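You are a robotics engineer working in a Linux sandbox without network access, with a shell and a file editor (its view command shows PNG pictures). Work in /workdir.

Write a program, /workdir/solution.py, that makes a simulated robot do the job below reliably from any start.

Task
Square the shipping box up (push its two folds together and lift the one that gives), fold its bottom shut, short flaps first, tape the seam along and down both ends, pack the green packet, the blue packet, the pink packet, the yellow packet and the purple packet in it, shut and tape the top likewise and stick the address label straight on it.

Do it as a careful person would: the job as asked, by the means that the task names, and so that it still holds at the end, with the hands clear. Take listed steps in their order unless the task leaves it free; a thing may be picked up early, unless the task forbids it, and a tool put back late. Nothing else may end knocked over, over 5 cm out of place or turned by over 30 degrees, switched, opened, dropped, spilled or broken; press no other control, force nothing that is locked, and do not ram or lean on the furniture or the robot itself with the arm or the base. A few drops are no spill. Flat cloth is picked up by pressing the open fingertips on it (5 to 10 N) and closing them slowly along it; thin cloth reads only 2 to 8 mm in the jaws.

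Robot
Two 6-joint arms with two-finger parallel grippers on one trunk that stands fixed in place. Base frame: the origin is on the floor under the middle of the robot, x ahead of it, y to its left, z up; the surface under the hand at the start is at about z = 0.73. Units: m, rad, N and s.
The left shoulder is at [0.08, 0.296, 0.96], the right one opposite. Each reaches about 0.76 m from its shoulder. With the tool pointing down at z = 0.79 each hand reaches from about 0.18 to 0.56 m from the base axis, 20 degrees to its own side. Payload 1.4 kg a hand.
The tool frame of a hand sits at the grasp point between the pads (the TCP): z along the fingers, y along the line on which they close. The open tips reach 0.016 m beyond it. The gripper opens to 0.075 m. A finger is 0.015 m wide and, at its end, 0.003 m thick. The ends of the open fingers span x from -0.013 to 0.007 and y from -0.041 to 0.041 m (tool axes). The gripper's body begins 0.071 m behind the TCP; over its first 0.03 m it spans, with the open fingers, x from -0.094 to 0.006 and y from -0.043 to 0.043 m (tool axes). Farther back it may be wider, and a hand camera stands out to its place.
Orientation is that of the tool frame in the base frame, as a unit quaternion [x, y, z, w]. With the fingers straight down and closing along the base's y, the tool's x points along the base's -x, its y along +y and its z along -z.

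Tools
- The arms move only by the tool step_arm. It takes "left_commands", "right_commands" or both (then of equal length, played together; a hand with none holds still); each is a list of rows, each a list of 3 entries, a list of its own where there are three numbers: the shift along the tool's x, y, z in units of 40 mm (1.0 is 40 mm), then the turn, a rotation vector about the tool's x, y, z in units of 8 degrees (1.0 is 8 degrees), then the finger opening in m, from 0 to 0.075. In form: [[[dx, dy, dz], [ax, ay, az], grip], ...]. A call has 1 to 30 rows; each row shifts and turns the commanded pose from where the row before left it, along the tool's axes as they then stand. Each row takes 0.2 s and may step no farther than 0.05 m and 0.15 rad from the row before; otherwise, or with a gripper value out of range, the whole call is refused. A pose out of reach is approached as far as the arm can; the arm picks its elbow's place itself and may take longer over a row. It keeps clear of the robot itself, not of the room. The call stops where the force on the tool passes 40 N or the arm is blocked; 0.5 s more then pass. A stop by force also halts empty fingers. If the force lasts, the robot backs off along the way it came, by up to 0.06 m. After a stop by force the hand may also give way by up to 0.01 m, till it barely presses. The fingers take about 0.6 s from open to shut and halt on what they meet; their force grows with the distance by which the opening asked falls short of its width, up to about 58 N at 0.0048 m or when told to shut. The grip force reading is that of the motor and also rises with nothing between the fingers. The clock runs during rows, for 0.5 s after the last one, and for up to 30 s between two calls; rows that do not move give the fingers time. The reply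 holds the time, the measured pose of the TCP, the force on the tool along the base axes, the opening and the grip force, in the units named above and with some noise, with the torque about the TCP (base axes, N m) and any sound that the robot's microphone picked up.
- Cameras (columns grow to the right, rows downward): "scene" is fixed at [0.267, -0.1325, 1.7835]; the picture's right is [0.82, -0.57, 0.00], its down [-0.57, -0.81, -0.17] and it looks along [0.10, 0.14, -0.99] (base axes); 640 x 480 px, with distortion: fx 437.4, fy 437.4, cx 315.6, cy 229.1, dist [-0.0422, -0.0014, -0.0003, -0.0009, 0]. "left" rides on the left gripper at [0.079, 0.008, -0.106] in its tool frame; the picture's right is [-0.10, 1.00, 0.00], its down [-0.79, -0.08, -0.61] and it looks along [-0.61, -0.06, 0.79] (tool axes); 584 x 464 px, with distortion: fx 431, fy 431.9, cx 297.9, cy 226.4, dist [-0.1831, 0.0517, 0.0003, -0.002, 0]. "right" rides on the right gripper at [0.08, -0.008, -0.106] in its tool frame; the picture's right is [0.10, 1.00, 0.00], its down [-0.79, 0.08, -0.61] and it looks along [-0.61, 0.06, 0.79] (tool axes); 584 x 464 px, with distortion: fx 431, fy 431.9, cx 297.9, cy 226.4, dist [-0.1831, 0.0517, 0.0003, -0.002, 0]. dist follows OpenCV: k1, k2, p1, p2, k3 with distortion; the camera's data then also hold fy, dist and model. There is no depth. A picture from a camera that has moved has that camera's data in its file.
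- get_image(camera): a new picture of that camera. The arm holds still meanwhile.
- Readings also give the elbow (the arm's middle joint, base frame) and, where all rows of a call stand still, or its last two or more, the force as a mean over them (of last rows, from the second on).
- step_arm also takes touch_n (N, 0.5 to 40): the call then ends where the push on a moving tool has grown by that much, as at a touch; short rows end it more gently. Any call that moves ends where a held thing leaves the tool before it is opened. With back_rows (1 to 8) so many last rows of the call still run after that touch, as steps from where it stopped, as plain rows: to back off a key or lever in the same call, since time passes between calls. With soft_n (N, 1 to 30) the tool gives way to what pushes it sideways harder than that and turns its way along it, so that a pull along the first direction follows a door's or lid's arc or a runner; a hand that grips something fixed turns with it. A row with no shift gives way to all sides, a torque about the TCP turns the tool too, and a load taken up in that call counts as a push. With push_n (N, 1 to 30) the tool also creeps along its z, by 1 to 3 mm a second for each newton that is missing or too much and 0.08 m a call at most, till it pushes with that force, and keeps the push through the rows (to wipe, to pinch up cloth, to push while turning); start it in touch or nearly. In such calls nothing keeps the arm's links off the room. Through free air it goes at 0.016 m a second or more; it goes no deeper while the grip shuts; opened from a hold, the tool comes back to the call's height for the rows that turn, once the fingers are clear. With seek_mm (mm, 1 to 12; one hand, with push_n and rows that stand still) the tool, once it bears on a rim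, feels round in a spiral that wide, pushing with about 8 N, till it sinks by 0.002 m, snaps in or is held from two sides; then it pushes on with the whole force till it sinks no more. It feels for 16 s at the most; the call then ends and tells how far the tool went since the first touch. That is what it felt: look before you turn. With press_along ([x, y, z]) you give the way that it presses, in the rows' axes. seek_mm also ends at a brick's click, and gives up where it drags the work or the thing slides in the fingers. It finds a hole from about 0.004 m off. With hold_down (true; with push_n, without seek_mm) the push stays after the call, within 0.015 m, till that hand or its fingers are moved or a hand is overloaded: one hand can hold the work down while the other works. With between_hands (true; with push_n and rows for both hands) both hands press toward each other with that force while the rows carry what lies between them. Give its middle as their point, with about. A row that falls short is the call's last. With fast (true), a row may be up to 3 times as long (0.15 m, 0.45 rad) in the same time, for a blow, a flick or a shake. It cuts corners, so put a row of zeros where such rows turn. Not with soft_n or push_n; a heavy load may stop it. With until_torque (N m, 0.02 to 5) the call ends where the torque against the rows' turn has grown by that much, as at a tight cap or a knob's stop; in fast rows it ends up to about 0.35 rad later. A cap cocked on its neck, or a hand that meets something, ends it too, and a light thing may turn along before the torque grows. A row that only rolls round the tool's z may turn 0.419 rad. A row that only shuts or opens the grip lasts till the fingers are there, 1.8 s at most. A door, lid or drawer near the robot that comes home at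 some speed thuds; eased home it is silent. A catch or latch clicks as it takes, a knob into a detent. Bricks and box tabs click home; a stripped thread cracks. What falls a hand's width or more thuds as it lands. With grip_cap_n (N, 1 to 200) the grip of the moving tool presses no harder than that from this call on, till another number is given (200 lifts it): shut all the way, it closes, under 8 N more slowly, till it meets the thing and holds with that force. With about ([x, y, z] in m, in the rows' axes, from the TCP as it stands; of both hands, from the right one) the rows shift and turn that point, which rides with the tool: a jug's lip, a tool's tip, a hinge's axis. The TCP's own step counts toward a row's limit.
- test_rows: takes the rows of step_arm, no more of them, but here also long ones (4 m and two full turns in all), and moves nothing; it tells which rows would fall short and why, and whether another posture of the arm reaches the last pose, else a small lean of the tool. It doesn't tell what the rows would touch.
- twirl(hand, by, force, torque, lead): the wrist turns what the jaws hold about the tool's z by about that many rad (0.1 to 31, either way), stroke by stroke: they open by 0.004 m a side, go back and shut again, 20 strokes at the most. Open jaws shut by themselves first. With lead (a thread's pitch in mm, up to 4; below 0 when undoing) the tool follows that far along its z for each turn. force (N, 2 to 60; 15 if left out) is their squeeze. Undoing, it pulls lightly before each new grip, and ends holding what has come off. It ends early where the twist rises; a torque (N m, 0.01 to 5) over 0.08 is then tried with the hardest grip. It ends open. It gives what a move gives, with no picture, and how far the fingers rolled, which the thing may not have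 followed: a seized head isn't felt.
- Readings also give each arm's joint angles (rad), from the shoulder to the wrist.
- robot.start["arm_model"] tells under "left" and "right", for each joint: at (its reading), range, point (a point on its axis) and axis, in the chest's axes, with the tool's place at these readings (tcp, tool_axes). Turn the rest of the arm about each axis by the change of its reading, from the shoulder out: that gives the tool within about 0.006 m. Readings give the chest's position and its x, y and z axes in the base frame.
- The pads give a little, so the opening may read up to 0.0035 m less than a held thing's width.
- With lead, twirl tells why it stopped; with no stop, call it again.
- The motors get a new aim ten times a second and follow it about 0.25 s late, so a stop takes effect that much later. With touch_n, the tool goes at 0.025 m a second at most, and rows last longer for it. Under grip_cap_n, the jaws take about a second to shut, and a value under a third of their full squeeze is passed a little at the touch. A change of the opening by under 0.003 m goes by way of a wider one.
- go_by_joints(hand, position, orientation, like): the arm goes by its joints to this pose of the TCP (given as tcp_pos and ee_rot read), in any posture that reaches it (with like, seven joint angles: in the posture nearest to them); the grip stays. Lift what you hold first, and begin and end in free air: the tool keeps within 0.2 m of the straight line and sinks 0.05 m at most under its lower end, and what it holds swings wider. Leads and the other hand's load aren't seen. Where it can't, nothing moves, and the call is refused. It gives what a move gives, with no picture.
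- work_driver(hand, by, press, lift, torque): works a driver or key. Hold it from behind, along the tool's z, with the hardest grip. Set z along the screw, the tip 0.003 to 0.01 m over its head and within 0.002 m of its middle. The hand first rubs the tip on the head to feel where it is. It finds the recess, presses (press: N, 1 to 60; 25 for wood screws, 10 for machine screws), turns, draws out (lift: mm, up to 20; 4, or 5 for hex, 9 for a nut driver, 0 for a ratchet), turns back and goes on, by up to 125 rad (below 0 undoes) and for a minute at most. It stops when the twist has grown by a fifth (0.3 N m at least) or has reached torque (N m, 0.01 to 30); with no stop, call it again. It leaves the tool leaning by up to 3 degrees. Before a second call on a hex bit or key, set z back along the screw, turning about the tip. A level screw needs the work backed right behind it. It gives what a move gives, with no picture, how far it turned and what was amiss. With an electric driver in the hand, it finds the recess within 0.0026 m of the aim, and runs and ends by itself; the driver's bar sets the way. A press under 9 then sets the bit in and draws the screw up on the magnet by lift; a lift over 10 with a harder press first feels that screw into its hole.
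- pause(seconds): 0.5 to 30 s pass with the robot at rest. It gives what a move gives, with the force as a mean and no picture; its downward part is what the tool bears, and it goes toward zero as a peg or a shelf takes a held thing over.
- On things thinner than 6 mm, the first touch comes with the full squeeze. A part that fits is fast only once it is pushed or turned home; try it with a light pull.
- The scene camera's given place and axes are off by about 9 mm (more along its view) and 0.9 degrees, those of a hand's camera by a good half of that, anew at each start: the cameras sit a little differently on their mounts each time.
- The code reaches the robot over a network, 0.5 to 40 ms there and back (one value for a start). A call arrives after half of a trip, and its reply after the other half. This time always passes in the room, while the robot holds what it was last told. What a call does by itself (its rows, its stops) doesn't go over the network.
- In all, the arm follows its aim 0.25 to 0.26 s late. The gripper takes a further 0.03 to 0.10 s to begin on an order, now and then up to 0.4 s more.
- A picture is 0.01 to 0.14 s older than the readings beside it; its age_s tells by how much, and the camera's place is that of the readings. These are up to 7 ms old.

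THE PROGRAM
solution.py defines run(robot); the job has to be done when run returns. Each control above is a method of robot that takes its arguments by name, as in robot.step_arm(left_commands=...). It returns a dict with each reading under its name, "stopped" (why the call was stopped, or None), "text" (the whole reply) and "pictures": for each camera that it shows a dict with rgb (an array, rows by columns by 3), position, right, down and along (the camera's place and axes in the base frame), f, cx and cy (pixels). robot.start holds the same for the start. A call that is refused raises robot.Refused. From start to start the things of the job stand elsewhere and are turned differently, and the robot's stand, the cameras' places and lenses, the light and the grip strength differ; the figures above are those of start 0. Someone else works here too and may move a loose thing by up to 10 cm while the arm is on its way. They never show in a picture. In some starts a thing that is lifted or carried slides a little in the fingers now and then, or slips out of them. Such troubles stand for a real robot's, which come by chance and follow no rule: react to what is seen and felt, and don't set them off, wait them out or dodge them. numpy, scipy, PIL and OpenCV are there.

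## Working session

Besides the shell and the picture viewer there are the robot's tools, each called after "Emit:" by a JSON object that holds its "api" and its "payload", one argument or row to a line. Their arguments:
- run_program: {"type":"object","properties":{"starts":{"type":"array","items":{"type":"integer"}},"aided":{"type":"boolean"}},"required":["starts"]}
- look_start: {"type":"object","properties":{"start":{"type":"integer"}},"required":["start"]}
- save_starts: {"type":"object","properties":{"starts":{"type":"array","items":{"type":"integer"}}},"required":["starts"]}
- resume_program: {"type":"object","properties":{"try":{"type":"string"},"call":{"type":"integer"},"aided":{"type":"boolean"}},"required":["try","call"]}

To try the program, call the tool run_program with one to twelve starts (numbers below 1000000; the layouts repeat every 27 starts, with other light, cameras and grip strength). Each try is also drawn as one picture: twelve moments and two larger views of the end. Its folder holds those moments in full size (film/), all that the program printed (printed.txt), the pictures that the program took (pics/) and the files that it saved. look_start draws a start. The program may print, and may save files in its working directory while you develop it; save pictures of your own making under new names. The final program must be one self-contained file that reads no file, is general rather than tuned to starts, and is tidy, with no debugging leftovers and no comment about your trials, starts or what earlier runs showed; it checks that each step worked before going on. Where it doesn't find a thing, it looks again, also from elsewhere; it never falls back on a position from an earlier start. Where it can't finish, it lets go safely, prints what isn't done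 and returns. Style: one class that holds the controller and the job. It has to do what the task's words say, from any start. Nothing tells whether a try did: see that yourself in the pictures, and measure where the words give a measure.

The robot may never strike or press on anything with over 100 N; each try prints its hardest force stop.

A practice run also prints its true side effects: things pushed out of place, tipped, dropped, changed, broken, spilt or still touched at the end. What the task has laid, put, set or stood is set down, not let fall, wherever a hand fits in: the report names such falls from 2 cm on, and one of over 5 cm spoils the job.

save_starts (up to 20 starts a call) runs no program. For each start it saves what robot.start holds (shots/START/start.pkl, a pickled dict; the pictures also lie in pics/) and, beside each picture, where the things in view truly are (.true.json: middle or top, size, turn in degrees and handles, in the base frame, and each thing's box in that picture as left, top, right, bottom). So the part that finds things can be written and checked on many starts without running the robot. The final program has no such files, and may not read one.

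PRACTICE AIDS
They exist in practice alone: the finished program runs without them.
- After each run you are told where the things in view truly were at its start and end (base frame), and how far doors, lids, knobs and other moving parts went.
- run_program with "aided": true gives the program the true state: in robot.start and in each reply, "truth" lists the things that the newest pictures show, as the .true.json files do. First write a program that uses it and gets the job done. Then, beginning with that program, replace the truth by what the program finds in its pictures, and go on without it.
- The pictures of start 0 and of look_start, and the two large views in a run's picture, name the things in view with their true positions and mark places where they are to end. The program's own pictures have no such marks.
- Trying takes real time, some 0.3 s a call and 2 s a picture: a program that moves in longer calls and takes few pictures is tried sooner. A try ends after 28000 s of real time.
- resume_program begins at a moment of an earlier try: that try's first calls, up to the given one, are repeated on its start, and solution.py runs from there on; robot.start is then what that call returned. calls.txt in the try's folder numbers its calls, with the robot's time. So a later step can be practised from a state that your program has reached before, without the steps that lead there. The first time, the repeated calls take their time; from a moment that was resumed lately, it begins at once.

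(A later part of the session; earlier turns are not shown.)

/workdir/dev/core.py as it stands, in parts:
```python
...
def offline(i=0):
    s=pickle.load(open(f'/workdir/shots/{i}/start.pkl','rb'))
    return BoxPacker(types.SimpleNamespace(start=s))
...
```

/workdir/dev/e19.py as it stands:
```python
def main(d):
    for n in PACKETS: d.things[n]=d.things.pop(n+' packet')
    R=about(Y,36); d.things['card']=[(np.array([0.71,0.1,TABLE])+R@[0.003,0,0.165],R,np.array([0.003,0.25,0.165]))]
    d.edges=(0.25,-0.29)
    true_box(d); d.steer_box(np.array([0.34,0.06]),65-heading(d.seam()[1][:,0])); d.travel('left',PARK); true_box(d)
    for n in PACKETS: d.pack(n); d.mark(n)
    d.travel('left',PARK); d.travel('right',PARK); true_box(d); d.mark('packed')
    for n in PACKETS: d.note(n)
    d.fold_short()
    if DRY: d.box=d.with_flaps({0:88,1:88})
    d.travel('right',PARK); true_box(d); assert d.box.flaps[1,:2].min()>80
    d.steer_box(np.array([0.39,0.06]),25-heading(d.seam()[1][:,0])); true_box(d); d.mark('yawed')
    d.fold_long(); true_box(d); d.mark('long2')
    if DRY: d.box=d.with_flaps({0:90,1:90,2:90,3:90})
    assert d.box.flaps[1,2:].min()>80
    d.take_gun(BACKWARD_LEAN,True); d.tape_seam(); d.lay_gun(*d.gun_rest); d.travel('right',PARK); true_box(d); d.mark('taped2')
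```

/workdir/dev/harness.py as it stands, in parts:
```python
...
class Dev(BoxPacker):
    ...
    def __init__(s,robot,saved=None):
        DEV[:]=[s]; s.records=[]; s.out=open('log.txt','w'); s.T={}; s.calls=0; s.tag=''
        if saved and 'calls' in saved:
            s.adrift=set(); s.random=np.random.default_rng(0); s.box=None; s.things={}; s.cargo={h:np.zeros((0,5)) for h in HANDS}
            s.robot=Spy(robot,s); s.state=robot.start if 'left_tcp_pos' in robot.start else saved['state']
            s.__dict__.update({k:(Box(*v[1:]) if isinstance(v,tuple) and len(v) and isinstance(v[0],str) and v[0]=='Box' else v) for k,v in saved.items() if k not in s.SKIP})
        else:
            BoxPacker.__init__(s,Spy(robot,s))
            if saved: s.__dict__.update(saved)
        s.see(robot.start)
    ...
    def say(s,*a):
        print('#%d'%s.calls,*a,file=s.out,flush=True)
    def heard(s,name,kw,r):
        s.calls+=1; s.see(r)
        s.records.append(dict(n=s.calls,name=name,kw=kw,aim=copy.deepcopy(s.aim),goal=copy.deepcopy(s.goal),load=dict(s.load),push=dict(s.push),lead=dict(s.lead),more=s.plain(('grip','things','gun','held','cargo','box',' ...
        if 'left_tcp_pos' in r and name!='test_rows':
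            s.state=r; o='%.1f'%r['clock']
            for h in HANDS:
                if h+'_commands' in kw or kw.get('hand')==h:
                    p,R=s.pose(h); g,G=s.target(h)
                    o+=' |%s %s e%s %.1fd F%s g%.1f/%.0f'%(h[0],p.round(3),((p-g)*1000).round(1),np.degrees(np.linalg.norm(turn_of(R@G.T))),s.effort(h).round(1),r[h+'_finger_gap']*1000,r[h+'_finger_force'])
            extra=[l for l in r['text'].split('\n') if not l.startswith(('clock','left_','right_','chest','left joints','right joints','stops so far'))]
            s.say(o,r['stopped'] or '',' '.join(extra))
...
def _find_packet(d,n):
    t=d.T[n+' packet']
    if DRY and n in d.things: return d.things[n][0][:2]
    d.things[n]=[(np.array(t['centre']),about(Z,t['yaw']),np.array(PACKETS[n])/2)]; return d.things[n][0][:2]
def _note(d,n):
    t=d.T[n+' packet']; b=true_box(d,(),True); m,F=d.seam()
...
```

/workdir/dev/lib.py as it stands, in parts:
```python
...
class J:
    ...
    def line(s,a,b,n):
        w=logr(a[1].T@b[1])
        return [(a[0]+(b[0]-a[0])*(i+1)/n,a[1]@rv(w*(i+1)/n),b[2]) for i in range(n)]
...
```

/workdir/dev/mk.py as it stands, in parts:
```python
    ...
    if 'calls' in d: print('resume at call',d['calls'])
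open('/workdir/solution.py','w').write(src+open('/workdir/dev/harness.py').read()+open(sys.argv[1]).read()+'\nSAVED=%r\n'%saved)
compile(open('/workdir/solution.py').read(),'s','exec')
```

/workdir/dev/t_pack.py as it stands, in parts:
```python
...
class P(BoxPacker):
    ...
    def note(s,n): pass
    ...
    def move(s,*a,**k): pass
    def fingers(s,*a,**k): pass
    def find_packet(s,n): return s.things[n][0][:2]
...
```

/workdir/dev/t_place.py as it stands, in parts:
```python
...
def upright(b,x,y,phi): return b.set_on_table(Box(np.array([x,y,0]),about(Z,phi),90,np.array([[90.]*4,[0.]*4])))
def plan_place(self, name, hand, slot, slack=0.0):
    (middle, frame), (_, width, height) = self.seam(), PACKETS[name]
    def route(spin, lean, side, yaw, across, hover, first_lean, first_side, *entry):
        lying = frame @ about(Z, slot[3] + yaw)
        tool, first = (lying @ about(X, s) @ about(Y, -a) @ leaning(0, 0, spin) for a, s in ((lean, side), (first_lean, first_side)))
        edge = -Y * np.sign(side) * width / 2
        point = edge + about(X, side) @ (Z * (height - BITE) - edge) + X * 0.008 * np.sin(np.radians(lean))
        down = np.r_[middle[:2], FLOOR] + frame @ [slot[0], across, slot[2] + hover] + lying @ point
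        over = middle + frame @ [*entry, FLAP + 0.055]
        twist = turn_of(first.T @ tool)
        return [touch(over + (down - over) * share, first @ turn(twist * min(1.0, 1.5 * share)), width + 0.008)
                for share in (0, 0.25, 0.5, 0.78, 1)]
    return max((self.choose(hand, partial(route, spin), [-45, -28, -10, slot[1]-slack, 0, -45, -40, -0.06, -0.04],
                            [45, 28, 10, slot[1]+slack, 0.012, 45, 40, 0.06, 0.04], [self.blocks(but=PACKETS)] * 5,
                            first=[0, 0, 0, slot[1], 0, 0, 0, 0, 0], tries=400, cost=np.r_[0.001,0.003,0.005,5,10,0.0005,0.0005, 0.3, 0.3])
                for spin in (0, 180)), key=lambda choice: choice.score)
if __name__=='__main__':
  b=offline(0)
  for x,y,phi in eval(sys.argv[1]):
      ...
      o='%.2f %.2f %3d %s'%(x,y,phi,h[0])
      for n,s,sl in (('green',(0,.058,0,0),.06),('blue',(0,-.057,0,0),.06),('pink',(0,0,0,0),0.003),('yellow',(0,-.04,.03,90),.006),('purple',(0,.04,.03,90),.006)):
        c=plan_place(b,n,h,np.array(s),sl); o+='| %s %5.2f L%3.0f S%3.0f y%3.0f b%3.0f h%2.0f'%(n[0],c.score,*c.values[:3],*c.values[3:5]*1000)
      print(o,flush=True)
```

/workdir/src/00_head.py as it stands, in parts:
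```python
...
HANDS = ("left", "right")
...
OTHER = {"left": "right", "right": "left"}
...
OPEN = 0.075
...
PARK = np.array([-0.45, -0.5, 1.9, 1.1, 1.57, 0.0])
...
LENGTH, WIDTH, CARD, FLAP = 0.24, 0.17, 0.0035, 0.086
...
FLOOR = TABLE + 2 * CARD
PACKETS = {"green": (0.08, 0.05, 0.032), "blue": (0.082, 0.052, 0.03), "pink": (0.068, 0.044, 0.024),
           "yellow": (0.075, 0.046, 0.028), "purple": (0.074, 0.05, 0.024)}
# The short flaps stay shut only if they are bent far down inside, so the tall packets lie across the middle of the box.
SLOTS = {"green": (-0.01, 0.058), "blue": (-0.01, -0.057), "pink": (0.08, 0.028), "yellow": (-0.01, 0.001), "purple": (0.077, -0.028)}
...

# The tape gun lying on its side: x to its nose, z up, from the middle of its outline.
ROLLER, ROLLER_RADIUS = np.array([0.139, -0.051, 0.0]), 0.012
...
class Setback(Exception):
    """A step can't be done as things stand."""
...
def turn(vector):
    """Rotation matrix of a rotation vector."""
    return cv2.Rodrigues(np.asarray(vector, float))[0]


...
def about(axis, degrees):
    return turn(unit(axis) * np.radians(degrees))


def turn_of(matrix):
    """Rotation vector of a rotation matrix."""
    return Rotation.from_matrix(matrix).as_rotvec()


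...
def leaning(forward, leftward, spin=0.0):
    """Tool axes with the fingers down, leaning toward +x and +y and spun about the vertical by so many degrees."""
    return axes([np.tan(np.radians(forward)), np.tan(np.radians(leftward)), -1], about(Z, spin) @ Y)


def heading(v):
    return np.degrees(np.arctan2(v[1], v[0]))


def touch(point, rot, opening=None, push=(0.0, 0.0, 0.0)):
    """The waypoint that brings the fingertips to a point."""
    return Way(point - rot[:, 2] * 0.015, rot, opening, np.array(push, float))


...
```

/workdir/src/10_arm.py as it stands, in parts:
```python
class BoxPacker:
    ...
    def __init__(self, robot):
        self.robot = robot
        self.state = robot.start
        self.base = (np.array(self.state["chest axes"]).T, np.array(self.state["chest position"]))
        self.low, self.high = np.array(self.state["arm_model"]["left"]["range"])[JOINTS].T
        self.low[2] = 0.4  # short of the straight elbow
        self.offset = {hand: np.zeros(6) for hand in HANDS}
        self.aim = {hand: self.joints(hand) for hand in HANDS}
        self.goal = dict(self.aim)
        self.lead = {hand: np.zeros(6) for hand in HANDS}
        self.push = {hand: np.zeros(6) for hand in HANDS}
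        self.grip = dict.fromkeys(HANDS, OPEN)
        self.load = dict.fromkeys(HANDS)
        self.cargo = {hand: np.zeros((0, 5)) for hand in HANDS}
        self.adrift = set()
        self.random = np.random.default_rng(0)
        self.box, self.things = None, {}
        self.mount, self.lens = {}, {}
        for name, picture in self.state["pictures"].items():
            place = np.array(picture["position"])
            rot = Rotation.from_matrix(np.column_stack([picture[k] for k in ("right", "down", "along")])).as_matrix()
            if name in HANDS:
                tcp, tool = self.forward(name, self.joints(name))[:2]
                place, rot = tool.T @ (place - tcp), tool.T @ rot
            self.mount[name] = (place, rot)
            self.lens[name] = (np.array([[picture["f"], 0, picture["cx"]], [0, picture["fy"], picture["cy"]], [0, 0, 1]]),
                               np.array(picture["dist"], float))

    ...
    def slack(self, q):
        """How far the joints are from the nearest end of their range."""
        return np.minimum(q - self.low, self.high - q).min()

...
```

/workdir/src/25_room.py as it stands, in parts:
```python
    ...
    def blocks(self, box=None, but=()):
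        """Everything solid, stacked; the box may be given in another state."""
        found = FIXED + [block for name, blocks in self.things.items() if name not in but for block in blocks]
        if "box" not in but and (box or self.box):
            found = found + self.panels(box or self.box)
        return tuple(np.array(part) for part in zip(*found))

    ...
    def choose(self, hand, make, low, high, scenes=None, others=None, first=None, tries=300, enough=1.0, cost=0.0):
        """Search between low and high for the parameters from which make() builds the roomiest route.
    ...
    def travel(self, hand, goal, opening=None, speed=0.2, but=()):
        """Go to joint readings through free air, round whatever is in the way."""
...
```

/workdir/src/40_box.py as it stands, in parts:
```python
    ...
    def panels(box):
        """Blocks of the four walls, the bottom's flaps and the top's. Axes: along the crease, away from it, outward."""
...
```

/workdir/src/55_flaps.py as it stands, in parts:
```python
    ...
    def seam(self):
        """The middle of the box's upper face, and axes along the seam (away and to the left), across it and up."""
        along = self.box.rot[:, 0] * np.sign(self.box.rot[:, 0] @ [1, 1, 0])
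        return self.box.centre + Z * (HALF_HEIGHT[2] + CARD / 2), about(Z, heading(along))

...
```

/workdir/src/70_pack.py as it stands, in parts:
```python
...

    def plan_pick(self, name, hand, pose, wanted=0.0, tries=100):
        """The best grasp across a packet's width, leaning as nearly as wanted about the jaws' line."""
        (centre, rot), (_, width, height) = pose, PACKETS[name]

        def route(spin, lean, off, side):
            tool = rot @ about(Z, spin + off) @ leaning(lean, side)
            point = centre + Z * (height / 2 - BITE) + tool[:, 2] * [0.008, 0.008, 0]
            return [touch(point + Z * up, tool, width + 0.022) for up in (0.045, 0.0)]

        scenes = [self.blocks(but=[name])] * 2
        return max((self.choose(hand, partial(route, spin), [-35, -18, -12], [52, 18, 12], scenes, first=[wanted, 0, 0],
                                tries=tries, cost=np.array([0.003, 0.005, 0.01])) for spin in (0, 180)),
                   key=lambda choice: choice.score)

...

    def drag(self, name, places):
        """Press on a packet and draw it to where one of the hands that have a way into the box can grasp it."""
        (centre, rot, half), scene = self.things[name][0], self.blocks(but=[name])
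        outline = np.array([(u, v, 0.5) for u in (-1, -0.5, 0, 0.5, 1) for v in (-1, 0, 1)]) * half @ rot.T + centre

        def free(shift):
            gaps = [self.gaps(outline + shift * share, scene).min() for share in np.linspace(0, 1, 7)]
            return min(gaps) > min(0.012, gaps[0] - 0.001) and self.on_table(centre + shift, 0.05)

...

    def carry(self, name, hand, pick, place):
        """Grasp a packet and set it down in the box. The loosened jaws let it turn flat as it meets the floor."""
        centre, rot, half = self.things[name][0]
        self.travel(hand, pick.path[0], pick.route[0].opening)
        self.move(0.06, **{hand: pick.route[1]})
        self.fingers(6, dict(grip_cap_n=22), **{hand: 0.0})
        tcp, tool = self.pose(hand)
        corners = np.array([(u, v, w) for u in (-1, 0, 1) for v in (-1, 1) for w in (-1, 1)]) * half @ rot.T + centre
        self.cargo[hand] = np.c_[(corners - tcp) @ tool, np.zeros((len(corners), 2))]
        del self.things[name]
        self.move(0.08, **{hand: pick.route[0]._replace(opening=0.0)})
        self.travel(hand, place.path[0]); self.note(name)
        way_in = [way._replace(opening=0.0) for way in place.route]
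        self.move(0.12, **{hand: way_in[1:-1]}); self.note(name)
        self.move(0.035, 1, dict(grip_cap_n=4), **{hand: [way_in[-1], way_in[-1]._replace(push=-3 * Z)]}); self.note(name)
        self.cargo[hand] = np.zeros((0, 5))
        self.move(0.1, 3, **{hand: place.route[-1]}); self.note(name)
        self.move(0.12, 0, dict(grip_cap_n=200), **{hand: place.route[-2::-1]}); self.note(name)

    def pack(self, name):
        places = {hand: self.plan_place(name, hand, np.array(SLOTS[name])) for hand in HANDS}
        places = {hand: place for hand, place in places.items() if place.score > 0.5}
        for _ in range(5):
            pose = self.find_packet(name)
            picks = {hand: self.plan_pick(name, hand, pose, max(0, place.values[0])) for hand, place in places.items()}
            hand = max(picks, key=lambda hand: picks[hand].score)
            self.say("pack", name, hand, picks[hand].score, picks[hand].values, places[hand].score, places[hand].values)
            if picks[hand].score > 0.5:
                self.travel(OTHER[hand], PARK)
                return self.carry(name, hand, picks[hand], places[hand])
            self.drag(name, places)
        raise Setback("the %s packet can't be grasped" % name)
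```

```bash
cd /workdir; python3 - <<'E'
import re
s=open('dev/t_place.py').read()
s=s.replace("def plan_place(","BITE=0.014\ndef plan_place(").replace("slot[1]+slack, 0.012,","slot[1]+slack, 0.015,").replace("tries=400","tries=1200").replace("0.005,5,10,","0.005,5,3,")
s=s.replace("(('green',(0,.058,0,0),.06),('blue',(0,-.057,0,0),.06),('pink',(0,0,0,0),0.003),('yellow',(0,-.04,.03,90),.006),('purple',(0,.04,.03,90),.006))","(('pink',(0,0,0,0),0.003),('yellow',(0,-.04,.031,90),.006),('purple',(0,.04,.031,90),.006))")
s=s.replace("*c.values[3:5]*1000)","*c.values[3:5]*1000)+' sl%.2f r%4.0f'%(b.slack(c.path),np.degrees(c.path[-1][5]))")
s=s.replace("  b=offline(0)","  b=offline(0); print(b.low,b.high)")
open('dev/t_place.py','w').write(s)
E
export OMP_NUM_THREADS=1 OPENBLAS_NUM_THREADS=1; (time python3 dev/t_place.py "[(.34,.06,80),(.34,.06,55),(.34,.12,80),(.34,.12,55)]" > /tmp/a.txt) 2>&1 | grep real & python3 dev/t_place.py "[(.38,.11,90),(.38,.11,70),(.38,.11,50),(.38,.11,25)]" >/tmp/b.txt; wait; cat /tmp/a.txt /tmp/b.txt
```

```text
real	0m51.622s
[-2.5831 -1.5359  0.4    -1.5359  0.0349 -2.0595] [3.0194 2.0595 3.0543 1.5359 3.1067 2.0595]
0.34 0.06  80 l| p  0.94 L -1 S -4 y -0 b -0 h 8 sl0.48 r -54| y -0.03 L-27 S -2 y -0 b-44 h12 sl0.08 r  27| p  0.60 L  2 S -8 y  0 b 46 h15 sl0.39 r  34
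0.34 0.06  80 r| p  0.82 L  3 S -5 y -1 b  3 h15 sl0.39 r -23| y  0.85 L  1 S  9 y -7 b-43 h15 sl0.12 r-109| p  0.67 L  1 S -6 y -1 b 45 h15 sl0.33 r  62
0.34 0.06  55 l| p  0.95 L  1 S -9 y -0 b -0 h 1 sl0.50 r  89| y  0.08 L-19 S  5 y  1 b-34 h14 sl0.98 r   5| p  0.57 L  2 S-11 y -3 b 46 h15 sl0.44 r   9
0.34 0.06  55 r| p  0.71 L  4 S  4 y  2 b  2 h15 sl0.29 r  -6| y  0.86 L -1 S-10 y  3 b-45 h15 sl0.39 r -96| p  0.68 L  0 S  6 y  1 b 42 h15 sl0.13 r  86
0.34 0.12  80 l| p  0.94 L  0 S -5 y  0 b -0 h 8 sl0.70 r -59| y  0.05 L-23 S -2 y  0 b-39 h14 sl0.79 r  21| p  0.58 L  2 S  5 y -0 b 45 h15 sl0.46 r  19
0.34 0.12  80 r| p  0.59 L  4 S -5 y -0 b  3 h 5 sl0.19 r -21| y  0.88 L  1 S -4 y -3 b-43 h15 sl0.12 r-111| p  0.71 L  1 S -6 y -0 b 45 h15 sl0.42 r  66
0.34 0.12  55 l| p  0.95 L  1 S -7 y -0 b -0 h 8 sl0.19 r -84| y  0.10 L-23 S  1 y -0 b-39 h 3 sl0.47 r  -2| p  0.55 L  2 S -6 y  1 b 44 h15 sl0.58 r   2
0.34 0.12  55 r| p  0.39 L  5 S -0 y  2 b  3 h 8 sl0.06 r  -0| y  0.88 L -0 S -2 y  0 b-45 h15 sl0.17 r -89| p  0.72 L  1 S-10 y  0 b 43 h15 sl0.39 r  91
[-2.5831 -1.5359  0.4    -1.5359  0.0349 -2.0595] [3.0194 2.0595 3.0543 1.5359 3.1067 2.0595]
0.38 0.11  90 l| p  0.94 L -1 S -4 y -0 b -0 h 8 sl0.47 r -54| y  0.10 L-19 S  1 y -0 b-34 h13 sl0.69 r  28| p  0.61 L  2 S-10 y -0 b 46 h15 sl0.45 r  35
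0.38 0.11  90 r| p  0.82 L  3 S-10 y -1 b -3 h10 sl0.13 r -33| y  0.43 L-14 S  6 y-10 b-45 h12 sl0.08 r-114| p  0.63 L  1 S-11 y -9 b 46 h15 sl0.51 r  59
0.38 0.11  70 l| p  0.96 L -0 S -7 y  0 b -0 h 2 sl0.50 r -72| y  0.08 L-20 S  2 y  0 b-35 h14 sl0.97 r   9| p  0.58 L  2 S-11 y -3 b 46 h15 sl0.43 r  14
0.38 0.11  70 r| p  0.35 L  5 S-12 y -0 b -2 h 8 sl0.06 r -14| y  0.91 L  1 S -3 y  0 b-42 h15 sl0.16 r-109| p  0.69 L  2 S-11 y -9 b 46 h15 sl0.32 r  80
0.38 0.11  50 l| p  0.93 L  1 S -5 y  0 b -0 h13 sl0.59 r  74| y  0.10 L-23 S -0 y -0 b-38 h 0 sl0.95 r  -8| p  0.56 L  2 S-11 y -0 b 46 h15 sl0.61 r  -4
0.38 0.11  50 r| p  0.03 L 21 S -2 y -0 b  0 h 9 sl0.66 r   2| y  0.90 L  1 S -5 y -0 b-43 h15 sl0.31 r -88| p  0.74 L  2 S-12 y -5 b 45 h15 sl0.36 r  97
0.38 0.11  25 l| p  0.92 L  2 S -2 y -0 b -0 h13 sl0.71 r  50| y  0.08 L-24 S  1 y  0 b-40 h 7 sl0.50 r -31| p  0.58 L  1 S 10 y  2 b 43 h15 sl0.44 r -36
0.38 0.11  25 r| p  0.08 L 21 S  1 y -0 b  0 h 6 sl0.29 r  27| y  0.87 L  0 S -5 y  0 b-45 h15 sl0.28 r -63| p  0.72 L  1 S -4 y  6 b 46 h15 sl0.11 r 112
```

```bash
cd /workdir; python3 - <<'E'
s=open('src/00_head.py').read()
a=s.index("# The short flaps stay shut only"); b=s.index("# The tape gun lying")
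s=s[:a]+'''# The short flaps stay shut only if they are bent far down inside, so the packets lie in two layers across the box's middle.
# A slot is a place along the seam, across it and above the floor, and a turn from the seam.
SLOTS = {"green": (0.0, 0.008, 0.0, 0), "blue": (0.0, -0.055, 0.0, 0), "pink": (0.0, 0.002, 0.0, 0),
         "yellow": (0.0, 0.041, 0.032, 90), "purple": (0.0, -0.041, 0.03, 90)}
BITE = 0.014  # how far below a packet's top the fingertips go

'''+s[b:]
open('src/00_head.py','w').write(s)
s=open('src/10_arm.py').read()
s=s.replace("self.box, self.things = None, {}","self.box, self.things, self.packed = None, {}, {}")
open('src/10_arm.py','w').write(s)
s=open('src/25_room.py').read()
s=s.replace('''        if "box" not in but and (box or self.box):
            found = found + self.panels(box or self.box)
''','''        box = box or self.box
        if "box" not in but and box:
            found = found + self.panels(box) + [(box.centre + box.rot @ centre, box.rot @ rot, half) for centre, rot, half in self.packed.values()]
''')
open('src/25_room.py','w').write(s)
s=open('src/70_pack.py').read()
a=s.index("    def plan_place"); b=s.index("    def drag")
s=s[:a]+'''    def inside(self, along, across, height):
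        middle, frame = self.seam()
        return np.r_[middle[:2], FLOOR] + frame @ [along, across, height]

    def plan_place(self, name, hand):
        """A way down into the box that ends with the packet's lowest edge on its slot, or as little above it as the hand allows."""
        (middle, frame), (_, width, height), (*slot, turned) = self.seam(), PACKETS[name], SLOTS[name]

        def route(spin, lean, side, yaw, across, hover, first_lean, first_side, *entry):
            lying = frame @ about(Z, turned + yaw)
            tool, first = (lying @ about(X, s) @ about(Y, -a) @ leaning(0, 0, spin) for a, s in ((lean, side), (first_lean, first_side)))
            edge = -Y * np.sign(side) * width / 2
            point = edge + about(X, side) @ (Z * (height - BITE) - edge) + X * 0.008 * np.sin(np.radians(lean))
            down, over = self.inside(*np.add(slot, [0, across, hover])) + lying @ point, middle + frame @ [*entry, FLAP + 0.05]
            twist = turn_of(first.T @ tool)
            return [touch(over + (down - over) * share, first @ turn(twist * min(1.0, 1.5 * share)), width + 0.008)
                    for share in (0, 0.25, 0.5, 0.78, 1)]

        most = np.array([45, 28, 8, 0.004, 0.012, 45, 40, 0.06, 0.04])
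        return max((self.choose(hand, partial(route, spin), -most * (np.arange(9) != 4), most, first=np.zeros(9), tries=800,
                                cost=np.array([0.001, 0.003, 0.005, 10, 5, 0.0005, 0.0005, 0.3, 0.3])) for spin in (0, 180)),
                   key=lambda choice: choice.score)

'''+s[b:]
a=s.index("    def carry")
s=s[:a]+'''    def carry(self, name, hand, pick, place):
        """Grasp a packet and set it down in the box. The loosened jaws let it turn flat as it meets its slot."""
        centre, rot, half = self.things[name][0]
        self.travel(hand, pick.path[0], pick.route[0].opening)
        self.move(0.06, **{hand: pick.route[1]})
        self.fingers(3, dict(grip_cap_n=22), **{hand: 0.0})
        tcp, tool = self.pose(hand)
        corners = np.array([(u, v, w) for u in (-1, 0, 1) for v in (-1, 1) for w in (-1, 1)]) * half @ rot.T + centre
        self.cargo[hand] = np.c_[(corners - tcp) @ tool, np.zeros((len(corners), 2))]
        del self.things[name]
        self.move(0.08, **{hand: pick.route[0]._replace(opening=0.0)})
        self.travel(hand, place.path[0]); self.note(name)
        way_in = [way._replace(opening=0.0) for way in place.route]
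        self.move(0.12, **{hand: way_in[1:-1]}); self.note(name)
        self.move(0.04, 1, dict(grip_cap_n=4), **{hand: way_in[-1]}); self.note(name)
        self.cargo[hand] = np.zeros((0, 5))
        self.move(0.1, 2, **{hand: place.route[-1]}); self.note(name)
        if name == "green":
            self.shove(hand, place.route[-1].rot)
        self.move(0.14, 0, dict(grip_cap_n=200), **{hand: place.route[-2::-1]}); self.note(name)

    def shove(self, hand, tool):
        """Push the first packet against the near wall, where the hand can't set it down, by opening the fingers beside it."""
        for part in ([(0.008, 0.048, None), (-0.03, 0.048, 0.0)], [(-0.03, 0.017, 0.0), (-0.015, 0.017, 0.03), (-0.008, 0.017, OPEN)]):
            self.move(0.06, 1, **{hand: [touch(self.inside(0, across, height), tool, opening) for across, height, opening in part]}); self.note("green")

    def pack(self, name):
        places = {hand: self.plan_place(name, hand) for hand in HANDS}
        self.say("places", name, [(place.score, place.values) for place in places.values()])
        places = {hand: place for hand, place in places.items() if place.score > 0.35}
        for _ in range(5):
            pose = self.find_packet(name)
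            picks = {hand: self.plan_pick(name, hand, pose) for hand in places}
            hand = max(picks, key=lambda hand: min(picks[hand].score, places[hand].score + 0.2))
            self.say("pack", name, hand, picks[hand].score, picks[hand].values)
            if picks[hand].score > 0.5:
                self.travel(OTHER[hand], PARK)
                self.carry(name, hand, picks[hand], places[hand])
                centre, rot = self.find_packet(name)
                self.packed[name] = (self.box.rot.T @ (centre - self.box.centre), self.box.rot.T @ rot, self.things.pop(name)[0][2])
                return
            self.drag(name, places)
        raise Setback("the %s packet can't be grasped" % name)
'''
s=s.replace('''    def plan_pick(self, name, hand, pose, wanted=0.0, tries=100):
        """The best grasp across a packet's width, leaning as nearly as wanted about the jaws' line."""''','''    def plan_pick(self, name, hand, pose, tries=100):
        """The best grasp across a packet's width, as upright as may be."""''').replace("first=[wanted, 0, 0]","first=[0, 0, 0]")
open('src/70_pack.py','w').write(s)
s=open('dev/harness.py').read()
s=s.replace("s.box=None; s.things={};","s.box=None; s.things={}; s.packed={};").replace("('grip','things','gun'","('grip','things','packed','gun'")
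s=s.replace("    if DRY and n in d.things: return d.things[n][0][:2]\n","    if DRY and n in d.things: return d.things[n][0][:2]\n    if DRY: a,b,z,y=SLOTS[n]; t=dict(centre=d.inside(a,b+0.05*(n=='green'),z+PACKETS[n][2]/2),yaw=y+heading(d.seam()[1][:,0]))\n")
open('dev/harness.py','w').write(s)
s=open('dev/e19.py').read()
s=s.replace("np.array([0.34,0.06]),65-","np.array([0.35,0.09]),80-")
open('dev/e19.py','w').write(s)
E
python3 dev/mk.py dev/e19.py runs/043_start9/ck_steered.pkl; time python3 dev/dry.py 9 resume; grep -E "places|pack|drag|short|long|hold|steer" /tmp/dry/log.txt | cut -c1-300
```

```text
resume at call 136
Traceback (most recent call last):
  File "solution.py", line 1301, in run
    try: main(d)
         ~~~~^^^
  File "solution.py", line 1408, in main
    d.take_gun(BACKWARD_LEAN,True); d.tape_seam(); d.lay_gun(*d.gun_rest); d.travel('right',PARK); true_box(d); d.mark('taped2')
                                    ~~~~~~~~~~~^^
  File "solution.py", line 1111, in tape_seam
    raise Setback("the roller didn't get onto the box")
Setback: the roller didn't get onto the box

dry: 227 s, 236 calls
#137 steer left 1.0 [-0.0109 18.9244]
#145 places green [(np.float64(0.9651615238835439), array([ -0.6662,  -2.2419,   0.2848,   0.0003,   0.0005, -22.6602,  -9.1637,   0.0096,  -0.0059])), (np.float64(0.7883869672939382), array([ 2.3183, -0.676 , -4.9569, -0.0016,  0.0095, 25.0905,  3.399 ,  0.0029, -0.0325]))]
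#145 pack green left 0.9395299215577496 [-0.4546 -1.5254 -5.1479]
#157 places blue [(np.float64(0.8742440988494815), array([ -0.2892, -24.272 ,  -0.3129,  -0.    ,   0.005 , -21.5171,  10.9454,  -0.0008,   0.0311])), (np.float64(0.7612624820477917), array([  2.0192, -21.5532,   1.1639,   0.0028,   0.0062,  42.826 , -17.4871,   0.0064,   0.0043]))]
#157 pack blue left 0.9143283508012251 [-2.5623  1.1564 -7.2203]
#167 places pink [(np.float64(0.9243556762527574), array([ -0.5398,  -5.908 ,  -0.1978,   0.    ,   0.0068, -21.196 ,   2.9924,   0.0003,  -0.0332])), (np.float64(0.5749098230843834), array([  4.1229,  -2.5638,  -0.0635,  -0.0026,   0.0067,  38.6298, -37.9122,  -0.0009,  -0.0024]))]
#167 pack pink left 0.8729362246809543 [40.2477  0.0045 -0.6298]
#177 places yellow [(np.float64(0.6108817380486218), array([  0.8897,  -7.7541,  -1.0526,   0.0015,   0.012 , -37.4545, -27.8759,   0.0034,   0.0179])), (np.float64(0.6509203225998001), array([ -1.0059,  -5.1417,   0.4457,  -0.0017,   0.012 , -31.014 , -13.921 ,  -0.0361,  -0.0227]))]
#177 pack yellow right 0.10786907546853564 [ 52. -18. -12.]
#177 drag yellow right 0.6 0.7593189416109773 [-0.0919  0.0771  0.    ] [   0.0002    0.0001 -116.4295   -4.2553   30.8118   21.3767]
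#180 pack yellow right 0.8890857164724855 [ 6.4271 -2.5819  7.8724]
#191 places purple [(np.float64(0.04310720875550962), array([-21.811 ,  -2.5479,   0.2299,   0.0031,  -0.    ,  -5.7585,  30.3553,   0.06  ,   0.0394])), (np.float64(0.5148031263645112), array([ -1.2494,   2.8569,  -3.0413,  -0.0006,   0.012 , -22.7669,  -8.1886,  -0.0493,  -0.0256]))]
#191 pack purple right 0.7780857769072528 [-34.7261  -3.1262   8.0906]
#205 MARK packed
#205 short (np.float64(1.0), array([186.0969,  -9.5423,  70.    ,  50.8774,  22.2861,  -7.4562,  -8.9668,   6.5447])) (np.float64(1.0), array([142.8801,  26.1924,  52.7242,  60.    ,  20.5042, -15.871 , -13.8075,   1.6053]))
#213 steer left 1.0 [-0.025   5.1809]
#220 long 1.0 [120.      -8.1173  44.4633  60.      17.7492 -12.5542  16.8478   0.8411] 1.0 [ 0.09   52.     45.7514 60.193  20.2528]
#228 MARK long2
#232 hold 0.9592627028642938 [ 0.0252 81.3955 33.7599]
real	0m47.836s
user	0m47.353s
sys	0m0.476s
```

```bash
cd /workdir; sed -i "s/for n in PACKETS: d.pack(n); d.mark(n)/for n in PACKETS: d.pack(n); d.look('scene'); d.mark(n)/" dev/e19.py; python3 dev/mk.py dev/e19.py runs/043_start9/ck_steered.pkl
```

```text
resume at call 136
```

Emit:
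{"api": "resume_program", "payload": {
  "try": "runs/043_start9",
  "call": 136,
  "aided": true
}}

```text
start 9: the program ran to its end; ended at 561 s after 96 calls; force stops 0; side effects: parcel back top is still touched; parcel front top is still touched; picture: runs/048_start9/film.png
truly, at the start (base frame, m): shipping box middle [0.415, 0.185, 0.732], turned -90.0 degrees; green packet middle [0.61, 0.27, 0.746], turned -87.0 degrees; shipping box inside top [0.37, 0.185, 0.818], turned -90.0 degrees; blue packet middle [0.61, 0.15, 0.745], turned -92.0 degrees; pink packet middle [0.654, 0.033, 0.742], turned -7.0 degrees; yellow packet middle [0.651, -0.132, 0.744], turned -78.0 degrees; purple packet middle [0.391, -0.2, 0.742], turned 75.0 degrees; address label middle [0.48, -0.2, 0.805], turned -90.0 degrees; shipping box back bottom flap middle [0.321, 0.015, 0.742], turned to 0.0 degrees (shut 90.0, open 0.0); shipping box back wall middle [0.415, 0.015, 0.742], turned to 178.0 degrees (shut 90.0, open 0.0); shipping box left bottom flap middle [0.325, 0.22, 0.739], turned to 0.0 degrees (shut 90.0, open 0.0); shipping box back top flap middle [0.509, 0.015, 0.742], turned to 0.0 degrees (shut 90.0, open 0.0); label feeder middle [0.506, -0.2, 0.767], turned -90.0 degrees; shipping box front bottom flap middle [0.321, 0.185, 0.732], turned to 0.0 degrees (shut 90.0, open 0.0); shipping box left wall middle [0.415, 0.22, 0.739], turned to 2.0 degrees (shut 90.0, open 0.0); shipping box left top flap middle [0.505, 0.22, 0.739], turned to 0.0 degrees (shut 90.0, open 0.0)
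truly, at the end (base frame, m): shipping box middle [0.357, 0.141, 0.782], turned 28.0 degrees; purple packet middle [0.415, 0.034, 0.79], turned -61.0 degrees; address label middle [0.48, -0.2, 0.805], turned -90.0 degrees; shipping box right top flap middle [0.467, 0.101, 0.828], turned to 91.5 degrees (shut 90.0, open 0.0); shipping box back top flap middle [0.418, 0.024, 0.844], turned to 75.8 degrees (shut 90.0, open 0.0); shipping box right wall middle [0.505, 0.121, 0.782], turned to 90.0 degrees (shut 90.0, open 0.0); shipping box front top flap middle [0.377, 0.103, 0.837], turned to 84.7 degrees (shut 90.0, open 0.0); shipping box back wall middle [0.438, -0.013, 0.782], turned to 90.0 degrees (shut 90.0, open 0.0); shipping box right bottom flap middle [0.467, 0.101, 0.735], turned to 89.7 degrees (shut 90.0, open 0.0); shipping box back bottom flap middle [0.418, 0.026, 0.732], turned to 90.0 degrees (shut 90.0, open 0.0); shipping box left top flap middle [0.328, 0.028, 0.829], turned to 89.6 degrees (shut 90.0, open 0.0); shipping box front bottom flap middle [0.377, 0.103, 0.732], turned to 90.0 degrees (shut 90.0, open 0.0); shipping box left bottom flap middle [0.328, 0.028, 0.735], turned to 89.7 degrees (shut 90.0, open 0.0); shipping box left wall middle [0.29, 0.007, 0.782], turned to 90.0 degrees (shut 90.0, open 0.0); label feeder middle [0.506, -0.2, 0.767], turned -90.0 degrees; parcel leaflet middle [0.804, 0.1, 0.863], turned -90.0 degrees
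truly, parts that move: shipping box back bottom flap turns from 90 (shut) to 0 (open) degrees: 0 at the start, 0 to 90.1 on the way, 90 at the end; shipping box back wall turns from 90 (shut) to 0 (open) degrees: 178 at the start, 90 to 178 on the way, 90 at the end; shipping box left bottom flap turns from 90 (shut) to 0 (open) degrees: 0 at the start, 0 to 89.9 on the way, 89.7 at the end; shipping box back top flap turns from 90 (shut) to 0 (open) degrees: 0 at the start, -1.5 to 90.3 on the way, 75.8 at the end; shipping box front bottom flap turns from 90 (shut) to 0 (open) degrees: 0 at the start, 0 to 90.2 on the way, 90 at the end; shipping box left wall turns from 90 (shut) to 0 (open) degrees: 2 at the start, 2 to 90 on the way, 90 at the end; shipping box left top flap turns from 90 (shut) to 0 (open) degrees: 0 at the start, 0 to 147.8 on the way, 89.6 at the end; shipping box front top flap turns from 90 (shut) to 0 (open) degrees: 0.9 at the start, 0.6 to 90.3 on the way, 84.7 at the end
Traceback (most recent call last):
  File "solution.py", line 1301, in run
    try: main(d)
         ~~~~^^^
  File "solution.py", line 1407, in main
    assert d.box.flaps[1,2:].min()>80
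           ^^^^^^^^^^^^^^^^^^^^^^^^^^
AssertionError
```

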